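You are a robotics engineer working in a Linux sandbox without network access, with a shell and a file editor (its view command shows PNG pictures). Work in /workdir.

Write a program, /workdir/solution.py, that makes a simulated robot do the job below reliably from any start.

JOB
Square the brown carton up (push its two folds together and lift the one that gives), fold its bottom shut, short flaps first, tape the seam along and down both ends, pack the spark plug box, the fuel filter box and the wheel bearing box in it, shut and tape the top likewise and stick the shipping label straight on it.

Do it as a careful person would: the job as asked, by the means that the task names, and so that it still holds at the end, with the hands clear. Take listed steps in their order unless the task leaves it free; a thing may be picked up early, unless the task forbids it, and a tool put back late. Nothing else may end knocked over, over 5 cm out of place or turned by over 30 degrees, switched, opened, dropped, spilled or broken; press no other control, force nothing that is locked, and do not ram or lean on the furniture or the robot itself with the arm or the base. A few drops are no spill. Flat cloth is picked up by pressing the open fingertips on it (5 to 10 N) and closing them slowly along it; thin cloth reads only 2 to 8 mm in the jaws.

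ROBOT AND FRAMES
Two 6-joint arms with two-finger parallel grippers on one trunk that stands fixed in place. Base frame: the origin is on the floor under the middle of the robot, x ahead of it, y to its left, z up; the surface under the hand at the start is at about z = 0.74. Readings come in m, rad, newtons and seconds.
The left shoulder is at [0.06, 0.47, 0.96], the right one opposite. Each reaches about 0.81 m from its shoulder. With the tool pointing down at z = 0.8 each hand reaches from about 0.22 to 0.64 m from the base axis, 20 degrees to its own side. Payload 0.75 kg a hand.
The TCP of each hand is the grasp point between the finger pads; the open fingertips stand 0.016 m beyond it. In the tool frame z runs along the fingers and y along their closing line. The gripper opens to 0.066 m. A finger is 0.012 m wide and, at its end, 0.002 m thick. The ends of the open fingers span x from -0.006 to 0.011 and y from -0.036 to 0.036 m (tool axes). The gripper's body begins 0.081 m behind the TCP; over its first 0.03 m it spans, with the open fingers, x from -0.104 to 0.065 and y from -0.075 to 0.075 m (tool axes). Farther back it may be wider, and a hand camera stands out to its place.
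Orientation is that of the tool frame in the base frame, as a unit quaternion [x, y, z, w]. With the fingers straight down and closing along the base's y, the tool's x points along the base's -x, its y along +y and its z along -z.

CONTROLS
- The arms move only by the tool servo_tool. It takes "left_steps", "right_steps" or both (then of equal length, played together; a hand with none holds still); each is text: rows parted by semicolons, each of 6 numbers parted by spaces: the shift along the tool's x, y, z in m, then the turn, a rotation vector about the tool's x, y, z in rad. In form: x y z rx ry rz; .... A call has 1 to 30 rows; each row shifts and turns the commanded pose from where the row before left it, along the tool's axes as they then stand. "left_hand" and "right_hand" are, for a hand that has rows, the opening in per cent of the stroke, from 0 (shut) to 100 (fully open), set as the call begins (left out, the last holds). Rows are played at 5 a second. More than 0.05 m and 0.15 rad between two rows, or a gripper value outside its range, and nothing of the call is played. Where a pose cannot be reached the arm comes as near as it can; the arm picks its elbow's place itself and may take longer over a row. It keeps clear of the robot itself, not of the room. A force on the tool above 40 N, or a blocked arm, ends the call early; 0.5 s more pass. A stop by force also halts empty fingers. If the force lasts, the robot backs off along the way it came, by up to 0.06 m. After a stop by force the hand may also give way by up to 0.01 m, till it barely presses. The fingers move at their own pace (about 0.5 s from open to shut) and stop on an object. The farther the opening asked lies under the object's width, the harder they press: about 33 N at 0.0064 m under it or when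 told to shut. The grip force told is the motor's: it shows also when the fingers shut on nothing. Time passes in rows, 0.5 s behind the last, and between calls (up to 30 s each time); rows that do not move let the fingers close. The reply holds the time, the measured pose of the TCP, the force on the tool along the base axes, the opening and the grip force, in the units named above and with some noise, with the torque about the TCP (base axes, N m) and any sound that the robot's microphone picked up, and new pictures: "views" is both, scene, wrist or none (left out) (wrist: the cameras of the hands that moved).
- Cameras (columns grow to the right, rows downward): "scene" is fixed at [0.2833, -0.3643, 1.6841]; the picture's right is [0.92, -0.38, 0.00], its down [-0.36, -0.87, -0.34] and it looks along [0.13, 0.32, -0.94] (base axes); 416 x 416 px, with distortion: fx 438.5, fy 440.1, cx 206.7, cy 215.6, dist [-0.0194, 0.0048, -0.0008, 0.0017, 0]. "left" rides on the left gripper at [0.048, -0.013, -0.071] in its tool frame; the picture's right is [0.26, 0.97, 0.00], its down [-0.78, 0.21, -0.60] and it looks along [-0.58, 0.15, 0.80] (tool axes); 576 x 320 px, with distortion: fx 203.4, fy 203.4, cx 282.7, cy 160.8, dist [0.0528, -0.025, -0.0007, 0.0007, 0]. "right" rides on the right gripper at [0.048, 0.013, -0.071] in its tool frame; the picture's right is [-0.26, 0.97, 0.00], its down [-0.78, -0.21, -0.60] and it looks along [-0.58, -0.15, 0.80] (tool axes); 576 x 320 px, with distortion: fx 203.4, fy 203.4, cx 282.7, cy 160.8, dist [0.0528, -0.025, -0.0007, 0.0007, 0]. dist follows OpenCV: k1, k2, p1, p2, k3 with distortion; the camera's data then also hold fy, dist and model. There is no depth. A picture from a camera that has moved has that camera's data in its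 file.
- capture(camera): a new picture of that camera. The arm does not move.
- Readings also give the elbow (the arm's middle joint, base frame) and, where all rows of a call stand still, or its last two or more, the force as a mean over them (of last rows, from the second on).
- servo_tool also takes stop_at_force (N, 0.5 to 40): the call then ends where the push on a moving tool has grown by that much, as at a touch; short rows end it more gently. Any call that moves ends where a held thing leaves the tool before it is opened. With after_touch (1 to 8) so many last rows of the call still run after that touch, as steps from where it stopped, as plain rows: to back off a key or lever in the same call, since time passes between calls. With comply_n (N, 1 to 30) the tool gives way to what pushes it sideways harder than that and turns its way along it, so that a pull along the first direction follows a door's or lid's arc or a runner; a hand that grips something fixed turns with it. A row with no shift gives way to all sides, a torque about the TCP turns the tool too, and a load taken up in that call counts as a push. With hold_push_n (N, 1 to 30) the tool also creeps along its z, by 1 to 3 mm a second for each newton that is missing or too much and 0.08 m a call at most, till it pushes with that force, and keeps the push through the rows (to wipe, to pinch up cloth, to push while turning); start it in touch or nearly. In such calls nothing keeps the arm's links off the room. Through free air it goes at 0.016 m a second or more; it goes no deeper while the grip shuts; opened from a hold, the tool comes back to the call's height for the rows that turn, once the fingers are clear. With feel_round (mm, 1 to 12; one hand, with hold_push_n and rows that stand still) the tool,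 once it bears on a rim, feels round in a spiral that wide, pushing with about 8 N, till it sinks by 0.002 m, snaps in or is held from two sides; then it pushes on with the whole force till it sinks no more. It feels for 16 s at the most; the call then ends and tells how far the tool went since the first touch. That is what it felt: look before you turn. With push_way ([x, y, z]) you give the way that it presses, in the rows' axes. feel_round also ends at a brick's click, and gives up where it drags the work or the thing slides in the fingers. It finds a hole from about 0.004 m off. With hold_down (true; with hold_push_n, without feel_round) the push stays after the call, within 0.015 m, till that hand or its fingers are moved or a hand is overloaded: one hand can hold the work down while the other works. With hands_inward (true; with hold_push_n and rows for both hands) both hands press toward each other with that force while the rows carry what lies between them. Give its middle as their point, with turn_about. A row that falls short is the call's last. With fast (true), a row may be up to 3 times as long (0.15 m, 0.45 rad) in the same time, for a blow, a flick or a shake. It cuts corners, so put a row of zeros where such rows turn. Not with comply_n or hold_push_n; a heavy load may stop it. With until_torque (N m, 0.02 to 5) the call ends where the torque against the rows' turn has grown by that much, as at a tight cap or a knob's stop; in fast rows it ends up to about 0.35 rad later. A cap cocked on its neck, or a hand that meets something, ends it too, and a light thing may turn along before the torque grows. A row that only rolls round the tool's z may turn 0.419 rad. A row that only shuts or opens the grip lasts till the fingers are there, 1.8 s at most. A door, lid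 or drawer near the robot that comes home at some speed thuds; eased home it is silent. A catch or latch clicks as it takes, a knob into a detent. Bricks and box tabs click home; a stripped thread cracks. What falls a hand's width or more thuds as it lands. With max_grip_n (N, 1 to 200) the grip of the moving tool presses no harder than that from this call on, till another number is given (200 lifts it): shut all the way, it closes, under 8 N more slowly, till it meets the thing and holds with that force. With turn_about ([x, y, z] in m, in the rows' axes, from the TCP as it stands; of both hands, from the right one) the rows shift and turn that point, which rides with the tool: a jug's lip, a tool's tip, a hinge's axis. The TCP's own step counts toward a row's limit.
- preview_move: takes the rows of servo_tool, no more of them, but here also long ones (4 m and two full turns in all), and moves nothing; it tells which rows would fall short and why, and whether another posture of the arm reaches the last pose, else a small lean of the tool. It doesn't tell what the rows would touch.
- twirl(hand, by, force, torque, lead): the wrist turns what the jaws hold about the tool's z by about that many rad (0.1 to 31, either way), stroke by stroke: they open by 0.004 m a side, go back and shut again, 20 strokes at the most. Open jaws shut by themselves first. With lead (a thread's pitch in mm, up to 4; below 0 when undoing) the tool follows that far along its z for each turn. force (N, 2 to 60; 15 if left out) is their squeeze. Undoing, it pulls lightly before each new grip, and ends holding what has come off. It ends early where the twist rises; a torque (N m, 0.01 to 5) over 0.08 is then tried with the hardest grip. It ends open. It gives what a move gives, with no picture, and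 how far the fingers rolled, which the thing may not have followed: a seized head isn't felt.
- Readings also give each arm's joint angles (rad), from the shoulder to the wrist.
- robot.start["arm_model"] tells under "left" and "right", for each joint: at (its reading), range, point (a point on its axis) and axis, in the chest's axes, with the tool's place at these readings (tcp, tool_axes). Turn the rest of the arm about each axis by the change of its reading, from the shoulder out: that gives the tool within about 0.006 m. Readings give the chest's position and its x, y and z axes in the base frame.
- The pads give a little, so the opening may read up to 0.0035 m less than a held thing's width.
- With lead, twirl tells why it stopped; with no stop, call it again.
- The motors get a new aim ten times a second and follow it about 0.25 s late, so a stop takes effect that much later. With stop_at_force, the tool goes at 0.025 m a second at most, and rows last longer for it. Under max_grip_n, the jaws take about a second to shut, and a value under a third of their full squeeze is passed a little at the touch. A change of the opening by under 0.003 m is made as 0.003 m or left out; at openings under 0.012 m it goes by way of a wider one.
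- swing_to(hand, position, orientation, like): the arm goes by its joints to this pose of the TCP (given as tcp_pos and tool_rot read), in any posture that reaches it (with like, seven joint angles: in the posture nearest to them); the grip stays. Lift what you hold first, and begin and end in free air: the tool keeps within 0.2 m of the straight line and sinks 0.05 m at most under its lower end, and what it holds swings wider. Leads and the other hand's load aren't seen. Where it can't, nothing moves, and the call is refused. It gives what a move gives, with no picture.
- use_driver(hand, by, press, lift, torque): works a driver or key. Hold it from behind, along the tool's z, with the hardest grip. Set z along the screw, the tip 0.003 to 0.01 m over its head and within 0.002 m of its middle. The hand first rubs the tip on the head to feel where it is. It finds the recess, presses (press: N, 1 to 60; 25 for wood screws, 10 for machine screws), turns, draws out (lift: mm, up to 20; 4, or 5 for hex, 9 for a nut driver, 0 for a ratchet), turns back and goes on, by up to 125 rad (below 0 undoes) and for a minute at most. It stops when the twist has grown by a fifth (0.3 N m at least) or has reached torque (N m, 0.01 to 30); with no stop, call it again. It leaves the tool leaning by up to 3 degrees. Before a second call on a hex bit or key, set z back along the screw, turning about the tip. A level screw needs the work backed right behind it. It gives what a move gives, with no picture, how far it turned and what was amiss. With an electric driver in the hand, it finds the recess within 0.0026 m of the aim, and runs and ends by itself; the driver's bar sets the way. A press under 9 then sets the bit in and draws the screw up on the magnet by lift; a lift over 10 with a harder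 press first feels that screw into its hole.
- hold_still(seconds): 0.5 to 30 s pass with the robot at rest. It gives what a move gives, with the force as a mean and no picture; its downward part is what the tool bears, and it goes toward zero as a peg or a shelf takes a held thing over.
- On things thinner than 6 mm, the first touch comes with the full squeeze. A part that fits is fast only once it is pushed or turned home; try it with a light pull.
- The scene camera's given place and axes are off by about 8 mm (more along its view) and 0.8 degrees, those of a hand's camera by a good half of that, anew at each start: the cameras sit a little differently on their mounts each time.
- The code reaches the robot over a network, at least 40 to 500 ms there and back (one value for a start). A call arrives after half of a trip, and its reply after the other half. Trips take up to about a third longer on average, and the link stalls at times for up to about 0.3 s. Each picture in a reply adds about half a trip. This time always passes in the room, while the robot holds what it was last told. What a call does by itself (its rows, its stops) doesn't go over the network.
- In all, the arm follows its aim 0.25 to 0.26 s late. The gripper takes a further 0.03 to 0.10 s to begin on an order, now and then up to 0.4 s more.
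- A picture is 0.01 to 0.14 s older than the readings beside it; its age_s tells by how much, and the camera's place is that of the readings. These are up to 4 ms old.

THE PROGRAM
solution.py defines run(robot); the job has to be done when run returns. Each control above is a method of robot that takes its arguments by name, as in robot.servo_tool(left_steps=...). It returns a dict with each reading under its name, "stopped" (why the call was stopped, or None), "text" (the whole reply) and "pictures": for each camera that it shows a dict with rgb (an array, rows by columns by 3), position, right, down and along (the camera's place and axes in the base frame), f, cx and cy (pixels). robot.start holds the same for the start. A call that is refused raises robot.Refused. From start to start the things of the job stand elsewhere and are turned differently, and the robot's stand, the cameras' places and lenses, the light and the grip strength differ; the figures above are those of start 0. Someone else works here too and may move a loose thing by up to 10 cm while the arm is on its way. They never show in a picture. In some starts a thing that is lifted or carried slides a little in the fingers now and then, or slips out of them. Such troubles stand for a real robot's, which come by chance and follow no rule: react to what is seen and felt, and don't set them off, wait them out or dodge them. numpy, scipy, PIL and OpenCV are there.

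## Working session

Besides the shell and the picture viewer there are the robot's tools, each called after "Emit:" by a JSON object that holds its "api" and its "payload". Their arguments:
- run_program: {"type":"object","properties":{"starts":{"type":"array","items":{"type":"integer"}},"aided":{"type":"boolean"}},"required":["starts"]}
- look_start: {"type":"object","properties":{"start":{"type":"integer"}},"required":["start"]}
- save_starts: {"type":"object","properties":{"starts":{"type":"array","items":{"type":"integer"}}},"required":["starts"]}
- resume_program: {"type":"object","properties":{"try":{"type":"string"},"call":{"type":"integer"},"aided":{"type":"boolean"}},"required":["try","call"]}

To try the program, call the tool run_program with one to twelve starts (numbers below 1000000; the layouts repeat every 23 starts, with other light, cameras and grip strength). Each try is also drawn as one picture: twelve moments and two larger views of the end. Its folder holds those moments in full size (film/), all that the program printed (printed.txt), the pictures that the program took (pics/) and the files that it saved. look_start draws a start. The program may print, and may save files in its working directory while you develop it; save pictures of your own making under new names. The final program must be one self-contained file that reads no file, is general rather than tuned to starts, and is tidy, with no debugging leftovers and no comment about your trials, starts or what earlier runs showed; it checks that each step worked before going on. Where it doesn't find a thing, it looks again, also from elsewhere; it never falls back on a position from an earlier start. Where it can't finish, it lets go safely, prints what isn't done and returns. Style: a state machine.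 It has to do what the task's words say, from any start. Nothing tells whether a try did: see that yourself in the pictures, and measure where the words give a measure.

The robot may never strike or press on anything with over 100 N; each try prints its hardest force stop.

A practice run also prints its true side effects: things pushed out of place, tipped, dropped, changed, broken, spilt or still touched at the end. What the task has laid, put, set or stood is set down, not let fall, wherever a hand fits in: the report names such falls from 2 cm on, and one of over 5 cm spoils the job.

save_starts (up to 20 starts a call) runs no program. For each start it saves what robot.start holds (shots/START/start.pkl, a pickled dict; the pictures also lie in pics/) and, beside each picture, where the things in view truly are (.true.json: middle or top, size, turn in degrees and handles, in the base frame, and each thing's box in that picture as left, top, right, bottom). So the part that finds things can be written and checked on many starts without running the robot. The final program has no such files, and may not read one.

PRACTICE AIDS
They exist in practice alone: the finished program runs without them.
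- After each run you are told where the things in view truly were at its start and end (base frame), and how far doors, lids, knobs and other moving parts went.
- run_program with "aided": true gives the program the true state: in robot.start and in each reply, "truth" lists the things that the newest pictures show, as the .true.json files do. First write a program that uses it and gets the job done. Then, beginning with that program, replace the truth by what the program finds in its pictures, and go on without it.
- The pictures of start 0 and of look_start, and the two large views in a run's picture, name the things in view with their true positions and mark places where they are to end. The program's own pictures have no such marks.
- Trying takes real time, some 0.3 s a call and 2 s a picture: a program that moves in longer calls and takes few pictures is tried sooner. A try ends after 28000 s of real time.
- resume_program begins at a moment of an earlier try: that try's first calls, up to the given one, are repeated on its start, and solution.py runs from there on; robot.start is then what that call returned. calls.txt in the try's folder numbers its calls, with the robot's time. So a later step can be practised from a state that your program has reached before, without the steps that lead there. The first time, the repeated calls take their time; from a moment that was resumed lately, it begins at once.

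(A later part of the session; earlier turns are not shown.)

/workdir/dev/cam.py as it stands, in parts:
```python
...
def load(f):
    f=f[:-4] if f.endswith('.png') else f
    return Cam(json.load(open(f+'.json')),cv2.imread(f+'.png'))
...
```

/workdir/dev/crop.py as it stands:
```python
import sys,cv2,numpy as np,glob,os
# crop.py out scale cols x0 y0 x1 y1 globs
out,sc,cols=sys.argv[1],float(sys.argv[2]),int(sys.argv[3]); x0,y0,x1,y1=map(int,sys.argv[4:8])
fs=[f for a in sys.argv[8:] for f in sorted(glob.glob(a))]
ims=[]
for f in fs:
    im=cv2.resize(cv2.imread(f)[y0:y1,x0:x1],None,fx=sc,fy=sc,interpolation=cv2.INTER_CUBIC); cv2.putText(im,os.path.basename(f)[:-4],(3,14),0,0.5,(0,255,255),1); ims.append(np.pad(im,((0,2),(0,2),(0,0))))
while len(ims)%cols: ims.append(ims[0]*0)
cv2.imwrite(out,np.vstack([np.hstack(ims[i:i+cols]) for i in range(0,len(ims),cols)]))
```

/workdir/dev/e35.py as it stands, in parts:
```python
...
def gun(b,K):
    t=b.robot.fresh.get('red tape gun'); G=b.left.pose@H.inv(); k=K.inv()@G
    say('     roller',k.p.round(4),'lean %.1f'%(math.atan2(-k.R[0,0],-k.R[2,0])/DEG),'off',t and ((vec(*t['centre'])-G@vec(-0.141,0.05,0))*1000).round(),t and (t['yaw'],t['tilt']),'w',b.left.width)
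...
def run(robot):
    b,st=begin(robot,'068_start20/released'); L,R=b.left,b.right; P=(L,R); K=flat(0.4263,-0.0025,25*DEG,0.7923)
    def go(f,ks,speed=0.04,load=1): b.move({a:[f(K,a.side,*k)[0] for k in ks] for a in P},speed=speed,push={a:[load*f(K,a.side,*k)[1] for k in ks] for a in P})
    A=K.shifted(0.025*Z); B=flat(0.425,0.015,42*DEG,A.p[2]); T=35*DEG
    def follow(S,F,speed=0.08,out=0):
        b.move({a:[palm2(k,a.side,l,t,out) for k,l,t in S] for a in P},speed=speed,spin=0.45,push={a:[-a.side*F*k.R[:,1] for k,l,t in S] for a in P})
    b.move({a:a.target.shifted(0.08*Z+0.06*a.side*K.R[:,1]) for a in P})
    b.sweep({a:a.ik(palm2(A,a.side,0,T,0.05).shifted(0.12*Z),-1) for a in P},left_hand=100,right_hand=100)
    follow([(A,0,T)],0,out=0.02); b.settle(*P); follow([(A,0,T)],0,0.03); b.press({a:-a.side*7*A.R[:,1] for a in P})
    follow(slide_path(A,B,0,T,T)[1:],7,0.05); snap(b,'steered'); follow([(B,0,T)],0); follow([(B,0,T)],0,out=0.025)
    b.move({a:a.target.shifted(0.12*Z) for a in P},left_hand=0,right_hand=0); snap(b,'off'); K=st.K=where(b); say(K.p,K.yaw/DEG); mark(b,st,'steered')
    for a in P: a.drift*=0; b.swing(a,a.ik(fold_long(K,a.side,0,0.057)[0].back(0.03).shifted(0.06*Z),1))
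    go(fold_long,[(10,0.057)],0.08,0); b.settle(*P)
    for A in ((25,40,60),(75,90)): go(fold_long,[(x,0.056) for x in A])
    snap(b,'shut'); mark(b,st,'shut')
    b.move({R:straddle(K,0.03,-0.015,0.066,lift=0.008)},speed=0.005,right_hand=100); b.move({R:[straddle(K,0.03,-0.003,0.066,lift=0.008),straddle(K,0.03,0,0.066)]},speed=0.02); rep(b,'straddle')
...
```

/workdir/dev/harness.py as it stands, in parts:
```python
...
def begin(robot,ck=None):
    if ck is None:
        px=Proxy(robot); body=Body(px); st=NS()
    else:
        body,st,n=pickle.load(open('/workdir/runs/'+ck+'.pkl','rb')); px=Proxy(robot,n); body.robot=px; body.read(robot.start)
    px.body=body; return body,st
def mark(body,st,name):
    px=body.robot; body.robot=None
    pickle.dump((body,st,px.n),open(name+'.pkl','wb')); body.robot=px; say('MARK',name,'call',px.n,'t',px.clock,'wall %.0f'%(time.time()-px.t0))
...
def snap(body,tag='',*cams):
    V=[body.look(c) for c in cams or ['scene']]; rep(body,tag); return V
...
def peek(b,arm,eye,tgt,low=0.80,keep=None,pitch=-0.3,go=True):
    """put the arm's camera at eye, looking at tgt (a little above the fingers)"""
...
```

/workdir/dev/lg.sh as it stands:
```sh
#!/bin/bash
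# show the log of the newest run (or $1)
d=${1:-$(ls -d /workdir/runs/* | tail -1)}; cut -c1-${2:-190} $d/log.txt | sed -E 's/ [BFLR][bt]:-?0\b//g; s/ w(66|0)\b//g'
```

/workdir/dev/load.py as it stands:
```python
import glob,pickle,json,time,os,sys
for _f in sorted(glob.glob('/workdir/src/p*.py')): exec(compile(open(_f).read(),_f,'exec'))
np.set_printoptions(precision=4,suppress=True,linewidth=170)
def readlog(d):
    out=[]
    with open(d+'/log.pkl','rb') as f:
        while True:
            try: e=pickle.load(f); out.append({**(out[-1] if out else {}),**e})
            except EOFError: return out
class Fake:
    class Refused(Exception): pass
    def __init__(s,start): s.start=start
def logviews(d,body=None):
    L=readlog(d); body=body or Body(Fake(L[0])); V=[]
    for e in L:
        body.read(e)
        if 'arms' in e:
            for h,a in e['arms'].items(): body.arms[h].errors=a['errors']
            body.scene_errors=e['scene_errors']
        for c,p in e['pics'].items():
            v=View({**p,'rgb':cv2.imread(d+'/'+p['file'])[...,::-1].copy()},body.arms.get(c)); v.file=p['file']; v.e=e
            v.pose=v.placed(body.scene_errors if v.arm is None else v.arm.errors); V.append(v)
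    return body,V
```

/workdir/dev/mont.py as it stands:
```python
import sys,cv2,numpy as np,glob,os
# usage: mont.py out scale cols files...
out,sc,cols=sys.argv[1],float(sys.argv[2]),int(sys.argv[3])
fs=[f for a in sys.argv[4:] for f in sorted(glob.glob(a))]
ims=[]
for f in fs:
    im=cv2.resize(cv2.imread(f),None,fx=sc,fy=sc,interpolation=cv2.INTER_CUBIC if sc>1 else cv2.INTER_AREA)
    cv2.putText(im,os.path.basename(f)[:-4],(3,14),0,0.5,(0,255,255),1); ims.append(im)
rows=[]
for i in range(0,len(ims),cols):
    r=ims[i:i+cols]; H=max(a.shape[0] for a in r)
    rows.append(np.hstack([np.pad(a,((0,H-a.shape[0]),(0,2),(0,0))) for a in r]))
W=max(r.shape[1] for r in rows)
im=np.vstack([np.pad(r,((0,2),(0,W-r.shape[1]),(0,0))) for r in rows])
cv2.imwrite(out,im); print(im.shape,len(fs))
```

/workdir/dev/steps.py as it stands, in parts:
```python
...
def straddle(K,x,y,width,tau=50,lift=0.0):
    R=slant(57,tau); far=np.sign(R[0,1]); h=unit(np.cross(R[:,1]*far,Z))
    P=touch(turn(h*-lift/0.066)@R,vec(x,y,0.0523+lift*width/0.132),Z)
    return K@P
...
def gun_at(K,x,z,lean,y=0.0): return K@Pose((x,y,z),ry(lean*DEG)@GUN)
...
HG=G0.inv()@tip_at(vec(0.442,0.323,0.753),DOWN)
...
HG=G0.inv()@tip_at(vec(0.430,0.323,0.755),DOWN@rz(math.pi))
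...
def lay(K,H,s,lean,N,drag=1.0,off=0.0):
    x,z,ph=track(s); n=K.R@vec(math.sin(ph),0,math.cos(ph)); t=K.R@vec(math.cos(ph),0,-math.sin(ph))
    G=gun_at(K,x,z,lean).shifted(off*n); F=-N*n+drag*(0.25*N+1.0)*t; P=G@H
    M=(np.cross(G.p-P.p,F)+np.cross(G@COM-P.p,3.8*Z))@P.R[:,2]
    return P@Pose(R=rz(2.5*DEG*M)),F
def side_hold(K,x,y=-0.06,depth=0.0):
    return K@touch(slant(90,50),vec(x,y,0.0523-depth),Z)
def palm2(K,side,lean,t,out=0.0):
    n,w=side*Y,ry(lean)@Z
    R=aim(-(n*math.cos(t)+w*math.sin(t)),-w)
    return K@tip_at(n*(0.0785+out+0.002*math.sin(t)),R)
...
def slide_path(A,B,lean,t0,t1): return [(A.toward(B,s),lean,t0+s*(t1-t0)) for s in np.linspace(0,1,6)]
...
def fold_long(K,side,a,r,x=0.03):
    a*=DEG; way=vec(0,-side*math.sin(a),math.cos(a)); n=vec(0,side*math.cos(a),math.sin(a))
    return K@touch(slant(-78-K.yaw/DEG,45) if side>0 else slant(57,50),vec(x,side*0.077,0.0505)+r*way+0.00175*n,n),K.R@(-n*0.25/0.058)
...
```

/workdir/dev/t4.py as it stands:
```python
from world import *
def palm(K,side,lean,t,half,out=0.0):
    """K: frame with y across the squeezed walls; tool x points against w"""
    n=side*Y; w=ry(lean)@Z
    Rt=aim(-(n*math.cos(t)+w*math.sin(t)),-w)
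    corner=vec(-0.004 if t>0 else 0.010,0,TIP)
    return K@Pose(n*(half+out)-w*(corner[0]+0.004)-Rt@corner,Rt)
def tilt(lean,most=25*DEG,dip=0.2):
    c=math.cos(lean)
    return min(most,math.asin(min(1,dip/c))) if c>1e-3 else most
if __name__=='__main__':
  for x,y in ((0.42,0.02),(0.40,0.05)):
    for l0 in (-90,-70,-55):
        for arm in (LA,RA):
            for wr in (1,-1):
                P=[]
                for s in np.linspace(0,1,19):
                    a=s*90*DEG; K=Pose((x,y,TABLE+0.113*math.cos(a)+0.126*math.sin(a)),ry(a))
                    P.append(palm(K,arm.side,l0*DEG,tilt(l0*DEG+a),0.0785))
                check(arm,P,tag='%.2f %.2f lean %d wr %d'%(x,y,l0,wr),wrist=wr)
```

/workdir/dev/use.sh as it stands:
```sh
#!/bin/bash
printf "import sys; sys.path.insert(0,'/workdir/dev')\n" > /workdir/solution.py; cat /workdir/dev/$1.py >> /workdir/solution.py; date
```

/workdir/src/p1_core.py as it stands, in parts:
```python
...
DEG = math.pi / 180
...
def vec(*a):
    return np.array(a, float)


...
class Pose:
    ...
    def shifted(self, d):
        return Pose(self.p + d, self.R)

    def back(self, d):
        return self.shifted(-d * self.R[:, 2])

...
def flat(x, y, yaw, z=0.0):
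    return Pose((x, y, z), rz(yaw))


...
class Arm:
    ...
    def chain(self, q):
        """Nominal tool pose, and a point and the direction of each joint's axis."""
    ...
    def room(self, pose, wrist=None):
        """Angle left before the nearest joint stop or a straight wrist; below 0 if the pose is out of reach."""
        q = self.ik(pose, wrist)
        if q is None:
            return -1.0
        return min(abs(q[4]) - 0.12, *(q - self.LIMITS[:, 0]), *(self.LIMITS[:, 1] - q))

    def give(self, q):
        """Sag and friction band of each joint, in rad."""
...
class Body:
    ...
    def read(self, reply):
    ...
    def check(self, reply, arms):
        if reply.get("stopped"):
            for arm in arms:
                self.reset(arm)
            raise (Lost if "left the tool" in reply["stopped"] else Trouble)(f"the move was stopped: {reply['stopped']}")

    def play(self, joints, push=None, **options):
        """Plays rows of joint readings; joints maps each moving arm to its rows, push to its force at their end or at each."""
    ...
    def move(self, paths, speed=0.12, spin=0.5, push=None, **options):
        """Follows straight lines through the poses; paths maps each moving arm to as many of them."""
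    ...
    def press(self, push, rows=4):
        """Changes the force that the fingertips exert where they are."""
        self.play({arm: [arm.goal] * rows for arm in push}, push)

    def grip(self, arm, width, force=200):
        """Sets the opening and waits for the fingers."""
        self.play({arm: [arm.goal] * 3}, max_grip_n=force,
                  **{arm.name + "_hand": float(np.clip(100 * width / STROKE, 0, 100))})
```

View /workdir/start0/pics/000_scene.png

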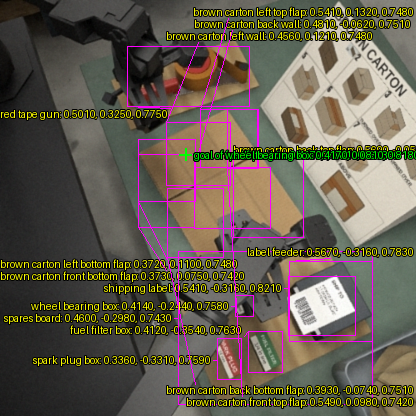

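```bash
cd /workdir/dev; cat > t29.py <<'EOF'
from steps import *
K=flat(0.4263,-0.0025,25*DEG,0.7923)
A=K.shifted(0.025*Z); B=flat(0.425,0.015,42*DEG,A.p[2])
for T in (30,35,40,45,50,55):
  for lean in (-15,0,15):
    o='T %d lean %d'%(T,lean)
    for arm in (LA,RA):
        for wr in (1,-1):
            P=[palm2(k,arm.side,l*DEG,t*DEG,out) for k,l,t in slide_path(A,B,lean,T,T) for out in (0,0.025)]
            Q=[arm.ik(p,wr) for p in P]
            o+=' | %s%+d %4.0f'%(arm.name[0],wr,min(arm.room(p,wr) for p in P)/DEG)
    print(o)
EOF
python3 t29.py
```

```text
T 30 lean -15 | l+1   -3 | l-1   29 | r+1   -2 | r-1   -2
T 30 lean 0 | l+1   -5 | l-1   28 | r+1  -57 | r-1  -57
T 30 lean 15 | l+1    5 | l-1   31 | r+1  -57 | r-1  -57
T 35 lean -15 | l+1   -3 | l-1   20 | r+1    3 | r-1    3
T 35 lean 0 | l+1   -5 | l-1   19 | r+1  -57 | r-1  -57
T 35 lean 15 | l+1   11 | l-1   22 | r+1  -57 | r-1  -57
T 40 lean -15 | l+1   -3 | l-1   12 | r+1    7 | r-1    7
T 40 lean 0 | l+1   -5 | l-1   10 | r+1  -57 | r-1  -57
T 40 lean 15 | l+1   15 | l-1   15 | r+1  -57 | r-1  -57
T 45 lean -15 | l+1   -4 | l-1    3 | r+1   10 | r-1   10
T 45 lean 0 | l+1   -5 | l-1    2 | r+1  -57 | r-1  -57
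T 45 lean 15 | l+1    9 | l-1    9 | r+1  -57 | r-1  -57
T 50 lean -15 | l+1   -4 | l-1   -4 | r+1   13 | r-1   13
T 50 lean 0 | l+1   -7 | l-1   -7 | r+1  -57 | r-1  -57
T 50 lean 15 | l+1    6 | l-1    6 | r+1  -57 | r-1  -57
T 55 lean -15 | l+1   -2 | l-1   -2 | r+1   16 | r-1   16
T 55 lean 0 | l+1   -1 | l-1   -5 | r+1  -57 | r-1  -57
T 55 lean 15 | l+1    7 | l-1    7 | r+1  -57 | r-1  -57
```

```bash
cd /workdir/dev; cat > t29.py <<'EOF'
from steps import *
K=flat(0.4263,-0.0025,25*DEG,0.7923)
A=K.shifted(0.025*Z); B=flat(0.425,0.015,42*DEG,A.p[2])
for T in (30,35,40):
  for lean in (-45,-30,):
    o='T %d lean %d'%(T,lean)
    for arm in (RA,):
        for wr in (1,-1):
            P=[palm2(k,arm.side,l*DEG,t*DEG,out) for k,l,t in slide_path(A,B,lean,T,T) for out in (0,0.025)]
            check(arm,P,tag=o+' wr%d'%wr,wrist=wr)
EOF
python3 t29.py
```

```text
T 30 lean -45 wr1 right room -4 jump 357 [  22.   47.   60.   74.   60. -179.] [ 26.  62.  93.  93.  76. 178.] {'feeder': (-0.008, 11), 'blue': (0.008, 2)}
T 30 lean -45 wr-1 right room 8 jump 5 [  22.   47.   60. -106.  -76.   -5.] [ 26.  62.  93. -87. -60.  12.] {'feeder': (-0.008, 11), 'blue': (0.008, 2)}
T 30 lean -30 wr1 right room 5 jump 6 [  22.   47.   50.   66.   61. -162.] [  27.   65.   87.   81.   81. -147.] {'feeder': (-0.01, 11)}
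T 30 lean -30 wr-1 right room 5 jump 6 [  22.   47.   50. -114.  -81.   18.] [ 27.  65.  87. -99. -61.  33.] {'feeder': (-0.01, 11)}
T 35 lean -45 wr1 right room -5 jump 357 [  23.   44.   66.   74.   54. -180.] [ 27.  57.  97.  95.  70. 177.] {'feeder': (-0.008, 11), 'blue': (0.014, 17)}
T 35 lean -45 wr-1 right room 13 jump 5 [  23.   44.   66. -106.  -70.   -7.] [ 27.  57.  97. -85. -54.  10.] {'feeder': (-0.008, 11), 'blue': (0.014, 17)}
T 35 lean -30 wr1 right room 10 jump 5 [  23.   44.   56.   64.   55. -161.] [  27.   60.   90.   80.   76. -148.] {'feeder': (-0.003, 11)}
T 35 lean -30 wr-1 right room 10 jump 5 [  23.   44.   56. -116.  -76.   19.] [  27.   60.   90. -100.  -55.   32.] {'feeder': (-0.003, 11)}
T 40 lean -45 wr1 right room -4 jump 357 [  24.   41.   72.   74.   48. -178.] [ 28.  54. 100.  97.  64. 179.] {'blue': (0.019, 2), 'feeder': (-0.003, 11)}
T 40 lean -45 wr-1 right room 16 jump 5 [  24.   41.   72. -106.  -64.   -8.] [ 28.  54. 100. -83. -48.   9.] {'blue': (0.019, 2), 'feeder': (-0.003, 11)}
T 40 lean -30 wr1 right room 14 jump 5 [  25.   42.   61.   61.   50. -159.] [  28.   56.   92.   78.   70. -148.] {'feeder': (0.001, 11)}
T 40 lean -30 wr-1 right room 14 jump 5 [  25.   42.   61. -119.  -70.   21.] [  28.   56.   92. -102.  -50.   32.] {'feeder': (0.001, 11)}
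```

```bash
cd /workdir; python3 - <<'EOF'
s=open('dev/e35.py').read()
s=s.replace("""        b.move({a:[palm2(k,a.side,l,t,out) for k,l,t in S] for a in P}""","""        b.move({a:[palm2(k,a.side,*G[a],out) for k,l,t in S] for a in P}""")
s=s.replace("T=35*DEG\n","T=35*DEG; G={L:(15*DEG,39*DEG),R:(-20*DEG,50*DEG)}\n")
s=s.replace("a.ik(palm2(A,a.side,0,T,0.05).shifted(0.12*Z),-1)","a.ik(palm2(A,a.side,*G[a],0.05).shifted(0.12*Z),1)")
open('dev/e35.py','w').write(s)
EOF
cd dev; cat > t29.py <<'EOF'
from steps import *
K=flat(0.4263,-0.0025,25*DEG,0.7923)
A=K.shifted(0.025*Z); B=flat(0.425,0.015,42*DEG,A.p[2])
for arm,l,t in ((LA,15,39),(RA,-20,50)):
    P=[palm2(A,arm.side,l*DEG,t*DEG,0.05).shifted(0.12*Z)]+[palm2(k,arm.side,l*DEG,t*DEG,out) for k,_,_ in slide_path(A,B,0,0,0) for out in (0,0.025)]
    P+=[P[-1].shifted(d*Z) for d in (0.04,0.08,0.12)]
    check(arm,P)
K=flat(0.425,0.015,42*DEG,0.7923)
for arm in (LA,RA):
    check(arm,[fold_long(K,arm.side,0,0.057)[0].back(0.03).shifted(0.06*Z)]+[fold_long(K,arm.side,a,0.057)[0] for a in (10,25,40,60,75,90)])
check(RA,[straddle(K,0.03,-0.015,0.066,lift=0.008),straddle(K,0.03,0,0.066),side_hold(K,-0.02,-0.06)])
H=Pose((0,0,0.007))@HG
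check(LA,[gun_at(flat(0.5,0.36,0),0,0.92,-40)@H,gun_at(flat(0.36,0.2,25*DEG),0,0.93,-35)@H,gun_at(K,-0.14,0.12,-38)@H]+[lay(K,H,*k)[0] for k in [(-0.178,-40,0,0,0.012),(-0.1315,-40,5,0.3),(-0.09,-15,11),(0,-8,10),(0.1,20,6),(0.1315,35,0,1,0.008),(0.15,72,7.5,0.3),(0.178,72,7.5,0.3),(0.178,32,3,0.3)]],wrist=-1)
EOF
python3 t29.py; cd ..; dev/use.sh e35
```

```text
 left room 3 jump 39 [  35.    3.  115.   77.   10. -148.] [ 48.  29. 130. 157.  33. -83.] {}
 right room 16 jump 14 [  25.   28.   51.   44.   46. -133.] [  31.   54.   88.   58.   79. -118.] {'feeder': (0.019, 11)}
 left room 23 jump 15 [ 35.   5.  98.  47.  30. -91.] [ 39.  30. 109.  64.  41. -73.] {}
 right room 21 jump 9 [ 29.  40.  55.  50.  53. -92.] [ 38.  49.  65.  57.  71. -81.] {}
 right room 9 jump 39 [  32.   48.   40.   49.   52. -106.] [ 40.  61.  66.  57.  90. -84.] {}
 left room 2 jump 91 [ -18.  -22.   80. -102. -103.  -92.] [ 88.  49. 153.  63. -39. 103.] {'roll': (0.004, 10), 'roller': (0.005, 20), 'handle': (0.015, 7)}
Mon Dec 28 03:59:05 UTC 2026
```

```bash
cd /workdir; python3 - <<'EOF'
s=open('dev/e35.py').read()
s=s.replace("G={L:(15*DEG,39*DEG)","G={L:(0,35*DEG)")
s=s.replace("shifted(0.12*Z),1) for a in P},left_hand=100","shifted(0.12*Z),-a.side) for a in P},left_hand=100")
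open('dev/e35.py','w').write(s)
EOF
dev/use.sh e35
```

```text
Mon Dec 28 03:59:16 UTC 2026
```

Emit:
{"api": "resume_program", "payload": {"try": "068_start20", "call": 420, "aided": true}}

```text
start 20: the program ran to its end; ended at 772 s after 48 calls; force stops 0; side effects: pk gun is still touched; pk carton back top is still touched; pk carton front top is still touched; picture: runs/070_start20/film.png
truly, at the start (base frame, m): brown carton middle [0.465, 0.105, 0.742], turned -90.0 degrees; spark plug box middle [0.355, -0.325, 0.759], turned -90.0 degrees; brown carton inside top [0.42, 0.105, 0.818], turned -90.0 degrees; fuel filter box middle [0.43, -0.35, 0.763], turned -90.0 degrees; wheel bearing box middle [0.435, -0.24, 0.758], turned -90.0 degrees; shipping label middle [0.56, -0.315, 0.821], turned -90.0 degrees; spares board middle [0.48, -0.295, 0.743], turned -90.0 degrees; label feeder middle [0.586, -0.315, 0.783], turned -90.0 degrees; brown carton left bottom flap middle [0.38, 0.14, 0.748], turned to 0.0 degrees (shut 90.0, open 0.0); brown carton front bottom flap middle [0.376, 0.105, 0.742], turned to 0.0 degrees (shut 90.0, open 0.0); brown carton left wall middle [0.465, 0.14, 0.748], turned to 2.0 degrees (shut 90.0, open 0.0); brown carton back bottom flap middle [0.376, -0.045, 0.751], turned to 0.0 degrees (shut 90.0, open 0.0); brown carton back wall middle [0.465, -0.045, 0.751], turned to 178.0 degrees (shut 90.0, open 0.0); brown carton right bottom flap middle [0.38, -0.08, 0.744], turned to -0.0 degrees (shut 90.0, open 0.0); brown carton left top flap middle [0.55, 0.14, 0.748], turned to 0.0 degrees (shut 90.0, open 0.0); brown carton front top flap middle [0.554, 0.105, 0.742], turned to 0.0 degrees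 (shut 90.0, open 0.0)
truly, at the end (base frame, m): brown carton middle [0.383, 0.08, 0.792], turned 41.0 degrees; shipping label middle [0.56, -0.315, 0.821], turned -90.0 degrees; brown carton back top flap middle [0.463, -0.004, 0.843], turned to 89.6 degrees (shut 90.0, open 0.0); brown carton front top flap middle [0.408, 0.051, 0.843], turned to 90.2 degrees (shut 90.0, open 0.0); brown carton right top flap middle [0.492, 0.071, 0.839], turned to 89.9 degrees (shut 90.0, open 0.0); red tape gun middle [0.248, -0.148, 0.917], turned 40.0 degrees; brown carton left top flap middle [0.379, -0.023, 0.839], turned to 89.9 degrees (shut 90.0, open 0.0); brown carton back wall middle [0.488, -0.033, 0.792], turned to 92.2 degrees (shut 90.0, open 0.0); brown carton right wall middle [0.521, 0.097, 0.792], turned to 87.8 degrees (shut 90.0, open 0.0); carton leaflet middle [0.785, -0.03, 0.873], turned -90.0 degrees; spares board middle [0.48, -0.295, 0.743], turned -90.0 degrees; tape gun board middle [0.48, 0.34, 0.743], turned -90.0 degrees; label feeder middle [0.586, -0.315, 0.783], turned -90.0 degrees
truly, parts that move: brown carton left bottom flap turns from 90 (shut) to 0 (open) degrees: 0 at the start, 0 to 0 on the way, 0 at the end; brown carton front bottom flap turns from 90 (shut) to 0 (open) degrees: 0 at the start, 0 to 0 on the way, 0 at the end; brown carton left wall turns from 90 (shut) to 0 (open) degrees: 2 at the start, 2 to 2 on the way, 2 at the end; brown carton back bottom flap turns from 90 (shut) to 0 (open) degrees: 0 at the start, 0 to 0 on the way, 0 at the end; brown carton back wall turns from 90 (shut) to 0 (open) degrees: 178 at the start, 92.2 to 178 on the way, 92.2 at the end; brown carton right bottom flap turns from 90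 (shut) to 0 (open) degrees: -0 at the start, -0 to -0 on the way, -0 at the end; brown carton left top flap turns from 90 (shut) to 0 (open) degrees: 0 at the start, 0 to 89.9 on the way, 89.9 at the end; brown carton front top flap turns from 90 (shut) to 0 (open) degrees: 0 at the start, 0 to 90.2 on the way, 90.2 at the end
```

```bash
cd /workdir; dev/lg.sh "" 220
```

```text
430 steered l e[1, -1, 1] F[2, -3, -7] r e[0, 2, 2] F[-8, -13, 2] |  Bt:36 Bw:92 Ft:31 Lt:88 Rt:88 Rw:88 C[0.373, 0.07, 0.792] y41 t90
434 off l e[0, 1, -1] F[-1, 0, -4] r e[2, -1, 2] F[-1, 0, -5] |  Bt:36 Bw:92 Ft:31 Lt:88 Rt:88 Rw:88 C[0.372, 0.07, 0.792] y42 t90
[0.4258 0.0148 0.7923] 42.0
MARK steered call 434 t 707.8 wall 23
443 shut l e[1, 1, -1] F[-8, 9, 6] r e[-1, 0, -1] F[3, 0, 7] |  Bt:90 Bw:92 Ft:87 Rt:90 Rw:88 C[0.372, 0.07, 0.792] y42 t90
MARK shut call 443 t 720.6 wall 36
445 straddle l e[1, 0, 0] F[-5, 6, 5] r e[0, 1, 2] F[12, 9, 1] |  Bt:86 Bw:92 Ft:87 Rt:90 Rw:88 C[0.372, 0.07, 0.792] y42 t90
450 held l e[0, 0, 0] F[9, -6, -1] r e[-2, -2, -2] F[7, 5, 7] |  Bt:90 Bw:92 Ft:90 Rt:90 Rw:88 C[0.372, 0.07, 0.792] y42 t90
MARK held call 450 t 728.5 wall 50
462 hang l e[1, 1, 0] F[-1, 15, -3] w22 r e[-4, -2, -2] F[1, 0, 6] |  Bt:90 Bw:92 Ft:90 Lt:90 Rt:90 Rw:88 C[0.372, 0.07, 0.792] y42 t90
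     roller [-0.1392 -0.0002  0.1198] lean -38.0 off [-1.  2.  2.] (39.0, 91) w 0.0218
MARK hang call 462 t 764.0 wall 107
464 before l e[1, 1, 0] F[-1, 12, 1] w22 r e[-4, -2, -2] F[0, 0, 6] |  Bt:90 Bw:92 Ft:90 Lt:90 Rt:90 Rw:88 C[0.372, 0.07, 0.792] y42 t90
     roller [-0.1359  0.0008  0.0063] lean -40.2 off [-1.  0.  2.] (38.0, 92) w 0.0218
MARK before call 464 t 767.1 wall 112
466 pressed l e[5, 2, -6] F[0, -16, -12] w22 r e[-4, -2, -2] F[0, 0, 8] |  Bt:90 Bw:92 Ft:90 Lt:90 Rt:90 Rw:88 C[0.383, 0.08, 0.792] y41 t90
     roller [-0.1123  0.0012  0.0072] lean -42.9 off [-0.  1.  2.] (40.0, 91) w 0.0218
468 up l e[11, 3, -7] F[0, -12, -10] w22 r e[-4, -2, -2] F[1, 0, 7] |  Bt:90 Bw:92 Ft:90 Lt:90 Rt:90 Rw:88 C[0.383, 0.08, 0.792] y41 t90
     roller [-0.1047 -0.0007  0.0593] lean -45.2 off [-2.  1.  1.] (40.0, 91) w 0.0218
MARK up call 468 t 771.6 wall 121
```

```bash
cd /workdir; ls runs/070_start20/*.png | tr '\n' ' '; python3 dev/mont.py v/a.png 1.3 3 'runs/070_start20/p04[4-6]*_scene.png'
```

```text
runs/070_start20/film.png runs/070_start20/p0420_scene.png runs/070_start20/p0430_scene.png runs/070_start20/p0434_scene.png runs/070_start20/p0443_scene.png runs/070_start20/p0448_scene.png runs/070_start20/p0449_left.png runs/070_start20/p0450_right.png runs/070_start20/p0462_scene.png runs/070_start20/p0464_scene.png runs/070_start20/p0466_scene.png runs/070_start20/p0468_scene.png (1086, 1629, 3) 6
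```

View /workdir/v/a.png

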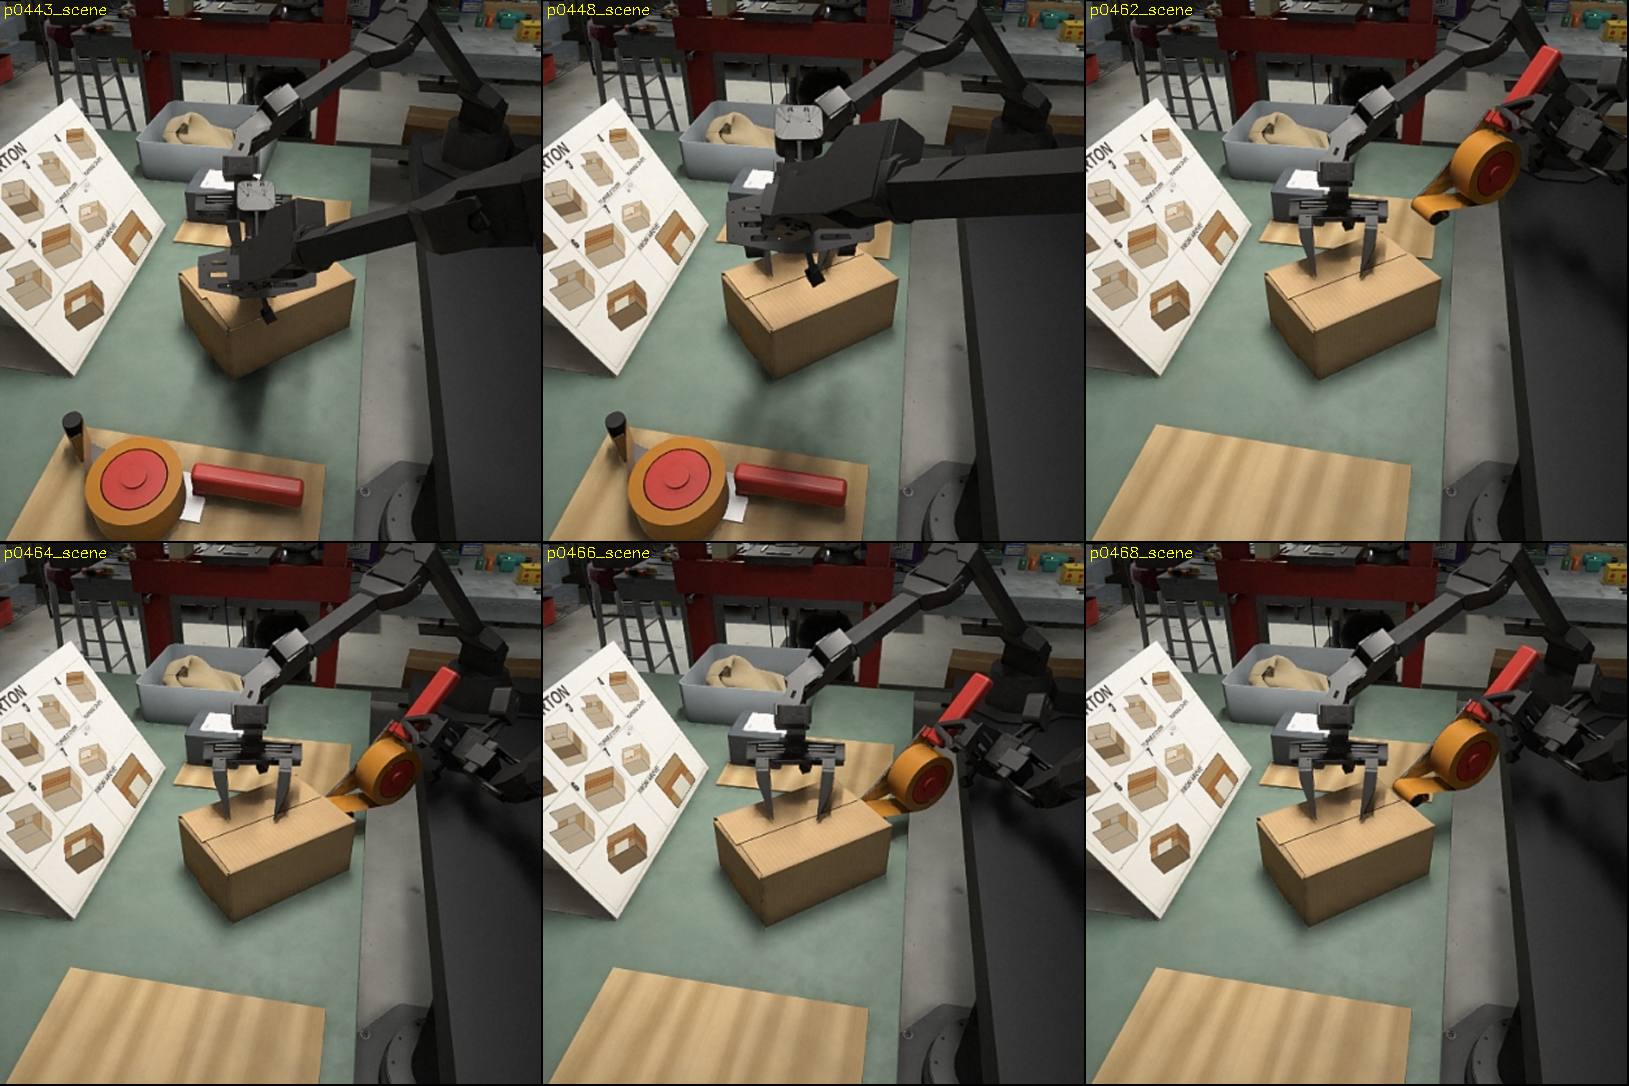

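```bash
cd /workdir/dev; cat > t30.py <<'EOF'
from harness import *
for ck in ('070_start20/held','051_start20/held','057_start20/before'):
    b,st,n=pickle.load(open('/workdir/runs/'+ck+'.pkl','rb')); R=b.right
    tool,points,axes=R.chain(R.goal); tau=(np.cross(tool@R.probe-points,-Z)*axes).sum(1)
    sag,band=R.give(R.goal)
    print(ck,'slack',R.slack.round(1),'tau/N',tau.round(3),'push',R.push,'band in N',(band/R.SOFTNESS/np.maximum(abs(tau),1e-3)).round(1),'drift',(R.drift/DEG).round(2),'q-goal',((R.q-R.goal)/DEG).round(2))
EOF
python3 t30.py
```

```text
070_start20/held slack [ 1. -1.  1.  1. -1. -1.] tau/N [ 0.     0.619  0.355 -0.13  -0.004  0.   ] push [ -0.  -0. -16.] band in N [473.7  10.1   8.3   1.9 254.2  77.1] drift [-0.    0.24 -0.1   0.    0.12  0.03] q-goal [ 0.03 -0.32  0.87 -0.19 -0.11 -0.88]
051_start20/held slack [ 1. -1.  1. -1. -1. -1.] tau/N [ 0.     0.636  0.397 -0.117  0.045 -0.   ] push [ -0.  -0. -11.] band in N [473.7   9.7   7.4   2.1  22.1  77.1] drift [0. 0. 0. 0. 0. 0.] q-goal [-0.19 -0.53  0.66 -0.54 -0.4  -0.25]
057_start20/before slack [ 1.   0.6  1.   1.  -1.  -1. ] tau/N [ 0.     0.636  0.396 -0.116  0.043  0.   ] push [ -0.  -0. -16.] band in N [473.7   9.7   7.4   2.1  23.4  77.1] drift [0. 0. 0. 0. 0. 0.] q-goal [ 0.1  -0.35  0.53  0.38 -0.36 -0.25]
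```

```bash
cd /workdir; python3 - <<'EOF'
s=open('src/p1_core.py').read()
s=s.replace('''        """Changes the force that the fingertips exert where they are."""
        self.play(''','''        """Changes the force that the fingertips exert where they are."""
        for arm, force in push.items():
            before, sag = arm.push, arm.give(arm.goal)[0]
            arm.push = force
            arm.slack = np.clip(arm.slack + (sag - arm.give(arm.goal)[0]) / (0.25 * DEG), -1, 1)
            arm.push = before
        self.play(''')
open('src/p1_core.py','w').write(s)
EOF
cat > dev/e36.py <<'EOF'
from harness import *
from steps import *
from e35 import gun,H
@guarded
def run(robot):
    b,st=begin(robot,'070_start20/before'); L,R=b.left,b.right; P=(L,R); K=st.K
    def go(ks,speed=0.035,**kw):
        A=[lay(K,H,*k) for k in ks]; b.move({L:[a[0] for a in A]},speed=speed,spin=0.35,push={L:[a[1] for a in A]},**kw)
    def see(t): snap(b,t); gun(b,K)
    b.press({R:-20*Z}); see('20'); mark(b,st,'before')
    go([(-0.178,-40,0,0,0.0),(-0.178,-40,5,0,-0.001)],0.015); see('pressed')
    go([(-0.173,-40,5,0.3),(-0.1315,-40,5,0.3)]); see('up'); mark(b,st,'up')
    go([(-0.127,-39,4.5,0.5),(-0.122,-37,5,0.5),(-0.117,-34,6,0.5),(-0.1125,-30,7,0.5),(-0.09,-15,11,0.5)],0.02); see('top'); mark(b,st,'top')
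    peek(b,R,K@vec(-0.2,-0.1,0.12),K@vec(-0.11,0,0.03),low=0.86,go=False)
EOF
dev/use.sh e36
```

```text
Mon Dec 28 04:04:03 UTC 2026
```

Emit:
{"api": "resume_program", "payload": {"try": "070_start20", "call": 464, "aided": true}}

```text
start 20: the program ran to its end; ended at 782 s after 9 calls; force stops 0; side effects: pk gun is still touched; pk carton back top is still touched; pk carton front top is still touched; picture: runs/071_start20/film.png
truly, at the start (base frame, m): brown carton middle [0.465, 0.105, 0.742], turned -90.0 degrees; spark plug box middle [0.355, -0.325, 0.759], turned -90.0 degrees; brown carton inside top [0.42, 0.105, 0.818], turned -90.0 degrees; fuel filter box middle [0.43, -0.35, 0.763], turned -90.0 degrees; wheel bearing box middle [0.435, -0.24, 0.758], turned -90.0 degrees; shipping label middle [0.56, -0.315, 0.821], turned -90.0 degrees; spares board middle [0.48, -0.295, 0.743], turned -90.0 degrees; label feeder middle [0.586, -0.315, 0.783], turned -90.0 degrees; brown carton left bottom flap middle [0.38, 0.14, 0.748], turned to 0.0 degrees (shut 90.0, open 0.0); brown carton front bottom flap middle [0.376, 0.105, 0.742], turned to 0.0 degrees (shut 90.0, open 0.0); brown carton left wall middle [0.465, 0.14, 0.748], turned to 2.0 degrees (shut 90.0, open 0.0); brown carton back bottom flap middle [0.376, -0.045, 0.751], turned to 0.0 degrees (shut 90.0, open 0.0); brown carton back wall middle [0.465, -0.045, 0.751], turned to 178.0 degrees (shut 90.0, open 0.0); brown carton right bottom flap middle [0.38, -0.08, 0.744], turned to -0.0 degrees (shut 90.0, open 0.0); brown carton left top flap middle [0.55, 0.14, 0.748], turned to 0.0 degrees (shut 90.0, open 0.0); brown carton front top flap middle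 [0.554, 0.105, 0.742], turned to 0.0 degrees (shut 90.0, open 0.0)
truly, at the end (base frame, m): brown carton middle [0.373, 0.07, 0.792], turned 42.0 degrees; shipping label middle [0.56, -0.315, 0.821], turned -90.0 degrees; brown carton back top flap middle [0.453, -0.013, 0.843], turned to 90.3 degrees (shut 90.0, open 0.0); brown carton front top flap middle [0.398, 0.041, 0.843], turned to 90.3 degrees (shut 90.0, open 0.0); brown carton right top flap middle [0.482, 0.062, 0.839], turned to 90.0 degrees (shut 90.0, open 0.0); red tape gun middle [0.282, -0.107, 0.956], turned 42.0 degrees; brown carton left top flap middle [0.37, -0.034, 0.839], turned to 90.0 degrees (shut 90.0, open 0.0); brown carton back wall middle [0.479, -0.041, 0.792], turned to 92.2 degrees (shut 90.0, open 0.0); brown carton right wall middle [0.509, 0.089, 0.792], turned to 87.8 degrees (shut 90.0, open 0.0); brown carton left wall middle [0.342, -0.06, 0.792], turned to 87.8 degrees (shut 90.0, open 0.0); carton leaflet middle [0.785, -0.03, 0.873], turned -90.0 degrees; spares board middle [0.48, -0.295, 0.743], turned -90.0 degrees; tape gun board middle [0.48, 0.34, 0.743], turned -90.0 degrees; label feeder middle [0.586, -0.315, 0.783], turned -90.0 degrees
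truly, parts that move: brown carton left bottom flap turns from 90 (shut) to 0 (open) degrees: 0 at the start, 0 to 0 on the way, 0 at the end; brown carton front bottom flap turns from 90 (shut) to 0 (open) degrees: 0 at the start, 0 to 0 on the way, 0 at the end; brown carton left wall turns from 90 (shut) to 0 (open) degrees: 2 at the start, 2 to 87.8 on the way, 87.8 at the end; brown carton back bottom flap turns from 90 (shut) to 0 (open) degrees: 0 at the start, 0 to 0 on the way, 0 at the end; brown carton back wall turns from 90 (shut) to 0 (open) degrees: 178 at the start, 92.2 to 178 on the way, 92.2 at the end; brown carton right bottom flap turns from 90 (shut) to 0 (open) degrees: -0 at the start, -0 to -0 on the way, -0 at the end; brown carton left top flap turns from 90 (shut) to 0 (open) degrees: 0 at the start, 0 to 90 on the way, 90 at the end; brown carton front top flap turns from 90 (shut) to 0 (open) degrees: 0 at the start, 0 to 90.3 on the way, 90.3 at the end
```

```bash
cd /workdir; dev/lg.sh "" 220; d=$(ls -d runs/* | tail -1); python3 dev/crop.py v/a.png 3 4 150 120 330 300 "$d/p*_scene.png"
```

```text
466 20 l e[1, 0, 1] F[0, 12, 0] w22 r e[-3, -1, -2] F[-4, -2, 22] |  Bt:90 Bw:92 Ft:90 Lt:90 Rt:90 Rw:88 C[0.372, 0.07, 0.792] y42 t90
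     roller [-0.1364 -0.0001  0.0067] lean -40.1 off [-2.  1.  2.] (38.0, 92) w 0.0218
MARK before call 466 t 768.9 wall 4
  #467 heard: rip
468 pressed l e[0, 0, -4] F[-3, -18, -11] w22 r e[-3, -1, -3] F[-3, -2, 22] |  Bt:90 Bw:92 Ft:90 Lt:90 Rt:90 Rw:88 C[0.372, 0.07, 0.792] y42 t90
     roller [-0.12   -0.0003  0.0076] lean -42.1 off [-3. -1.  1.] (39.0, 92) w 0.0223
  #469 heard: rip
470 up l e[3, 1, -7] F[-3, -14, -12] w22 r e[-3, 0, -2] F[-2, -2, 22] |  Bt:90 Bw:92 Ft:90 Lt:90 Lw:88 Rt:90 Rw:88 C[0.372, 0.07, 0.792] y42 t90
     roller [-0.1167  0.0002  0.0531] lean -43.0 off [-4. -1.  0.] (39.0, 92) w 0.0224
MARK up call 470 t 773.4 wall 14
  #471 heard: rip
473 top l e[-5, -2, -26] F[-1, -16, -9] w23 r e[-3, 0, -2] F[0, 0, 23] |  Bt:90 Bw:92 Ft:90 Lt:90 Lw:88 Rt:90 Rw:88 C[0.373, 0.07, 0.792] y42 t90
     roller [-0.1084  0.0112  0.033 ] lean -10.5 off [-5. -3.  0.] (42.0, 90) w 0.0228
MARK top call 473 t 781.6 wall 29
```

```bash
cd /workdir; d=$(ls -d runs/* | tail -1); python3 dev/crop.py v/a.png 2.5 3 190 20 416 280 "$d/p04[67][0368]_scene.png"; ls $d
```

```text
before.pkl
calls.txt
film
film.png
log.pkl
log.txt
p0464_scene.png
p0466_scene.png
p0468_scene.png
p0470_scene.png
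p0473_scene.png
pics
printed.txt
solution.py
top.pkl
up.pkl
```

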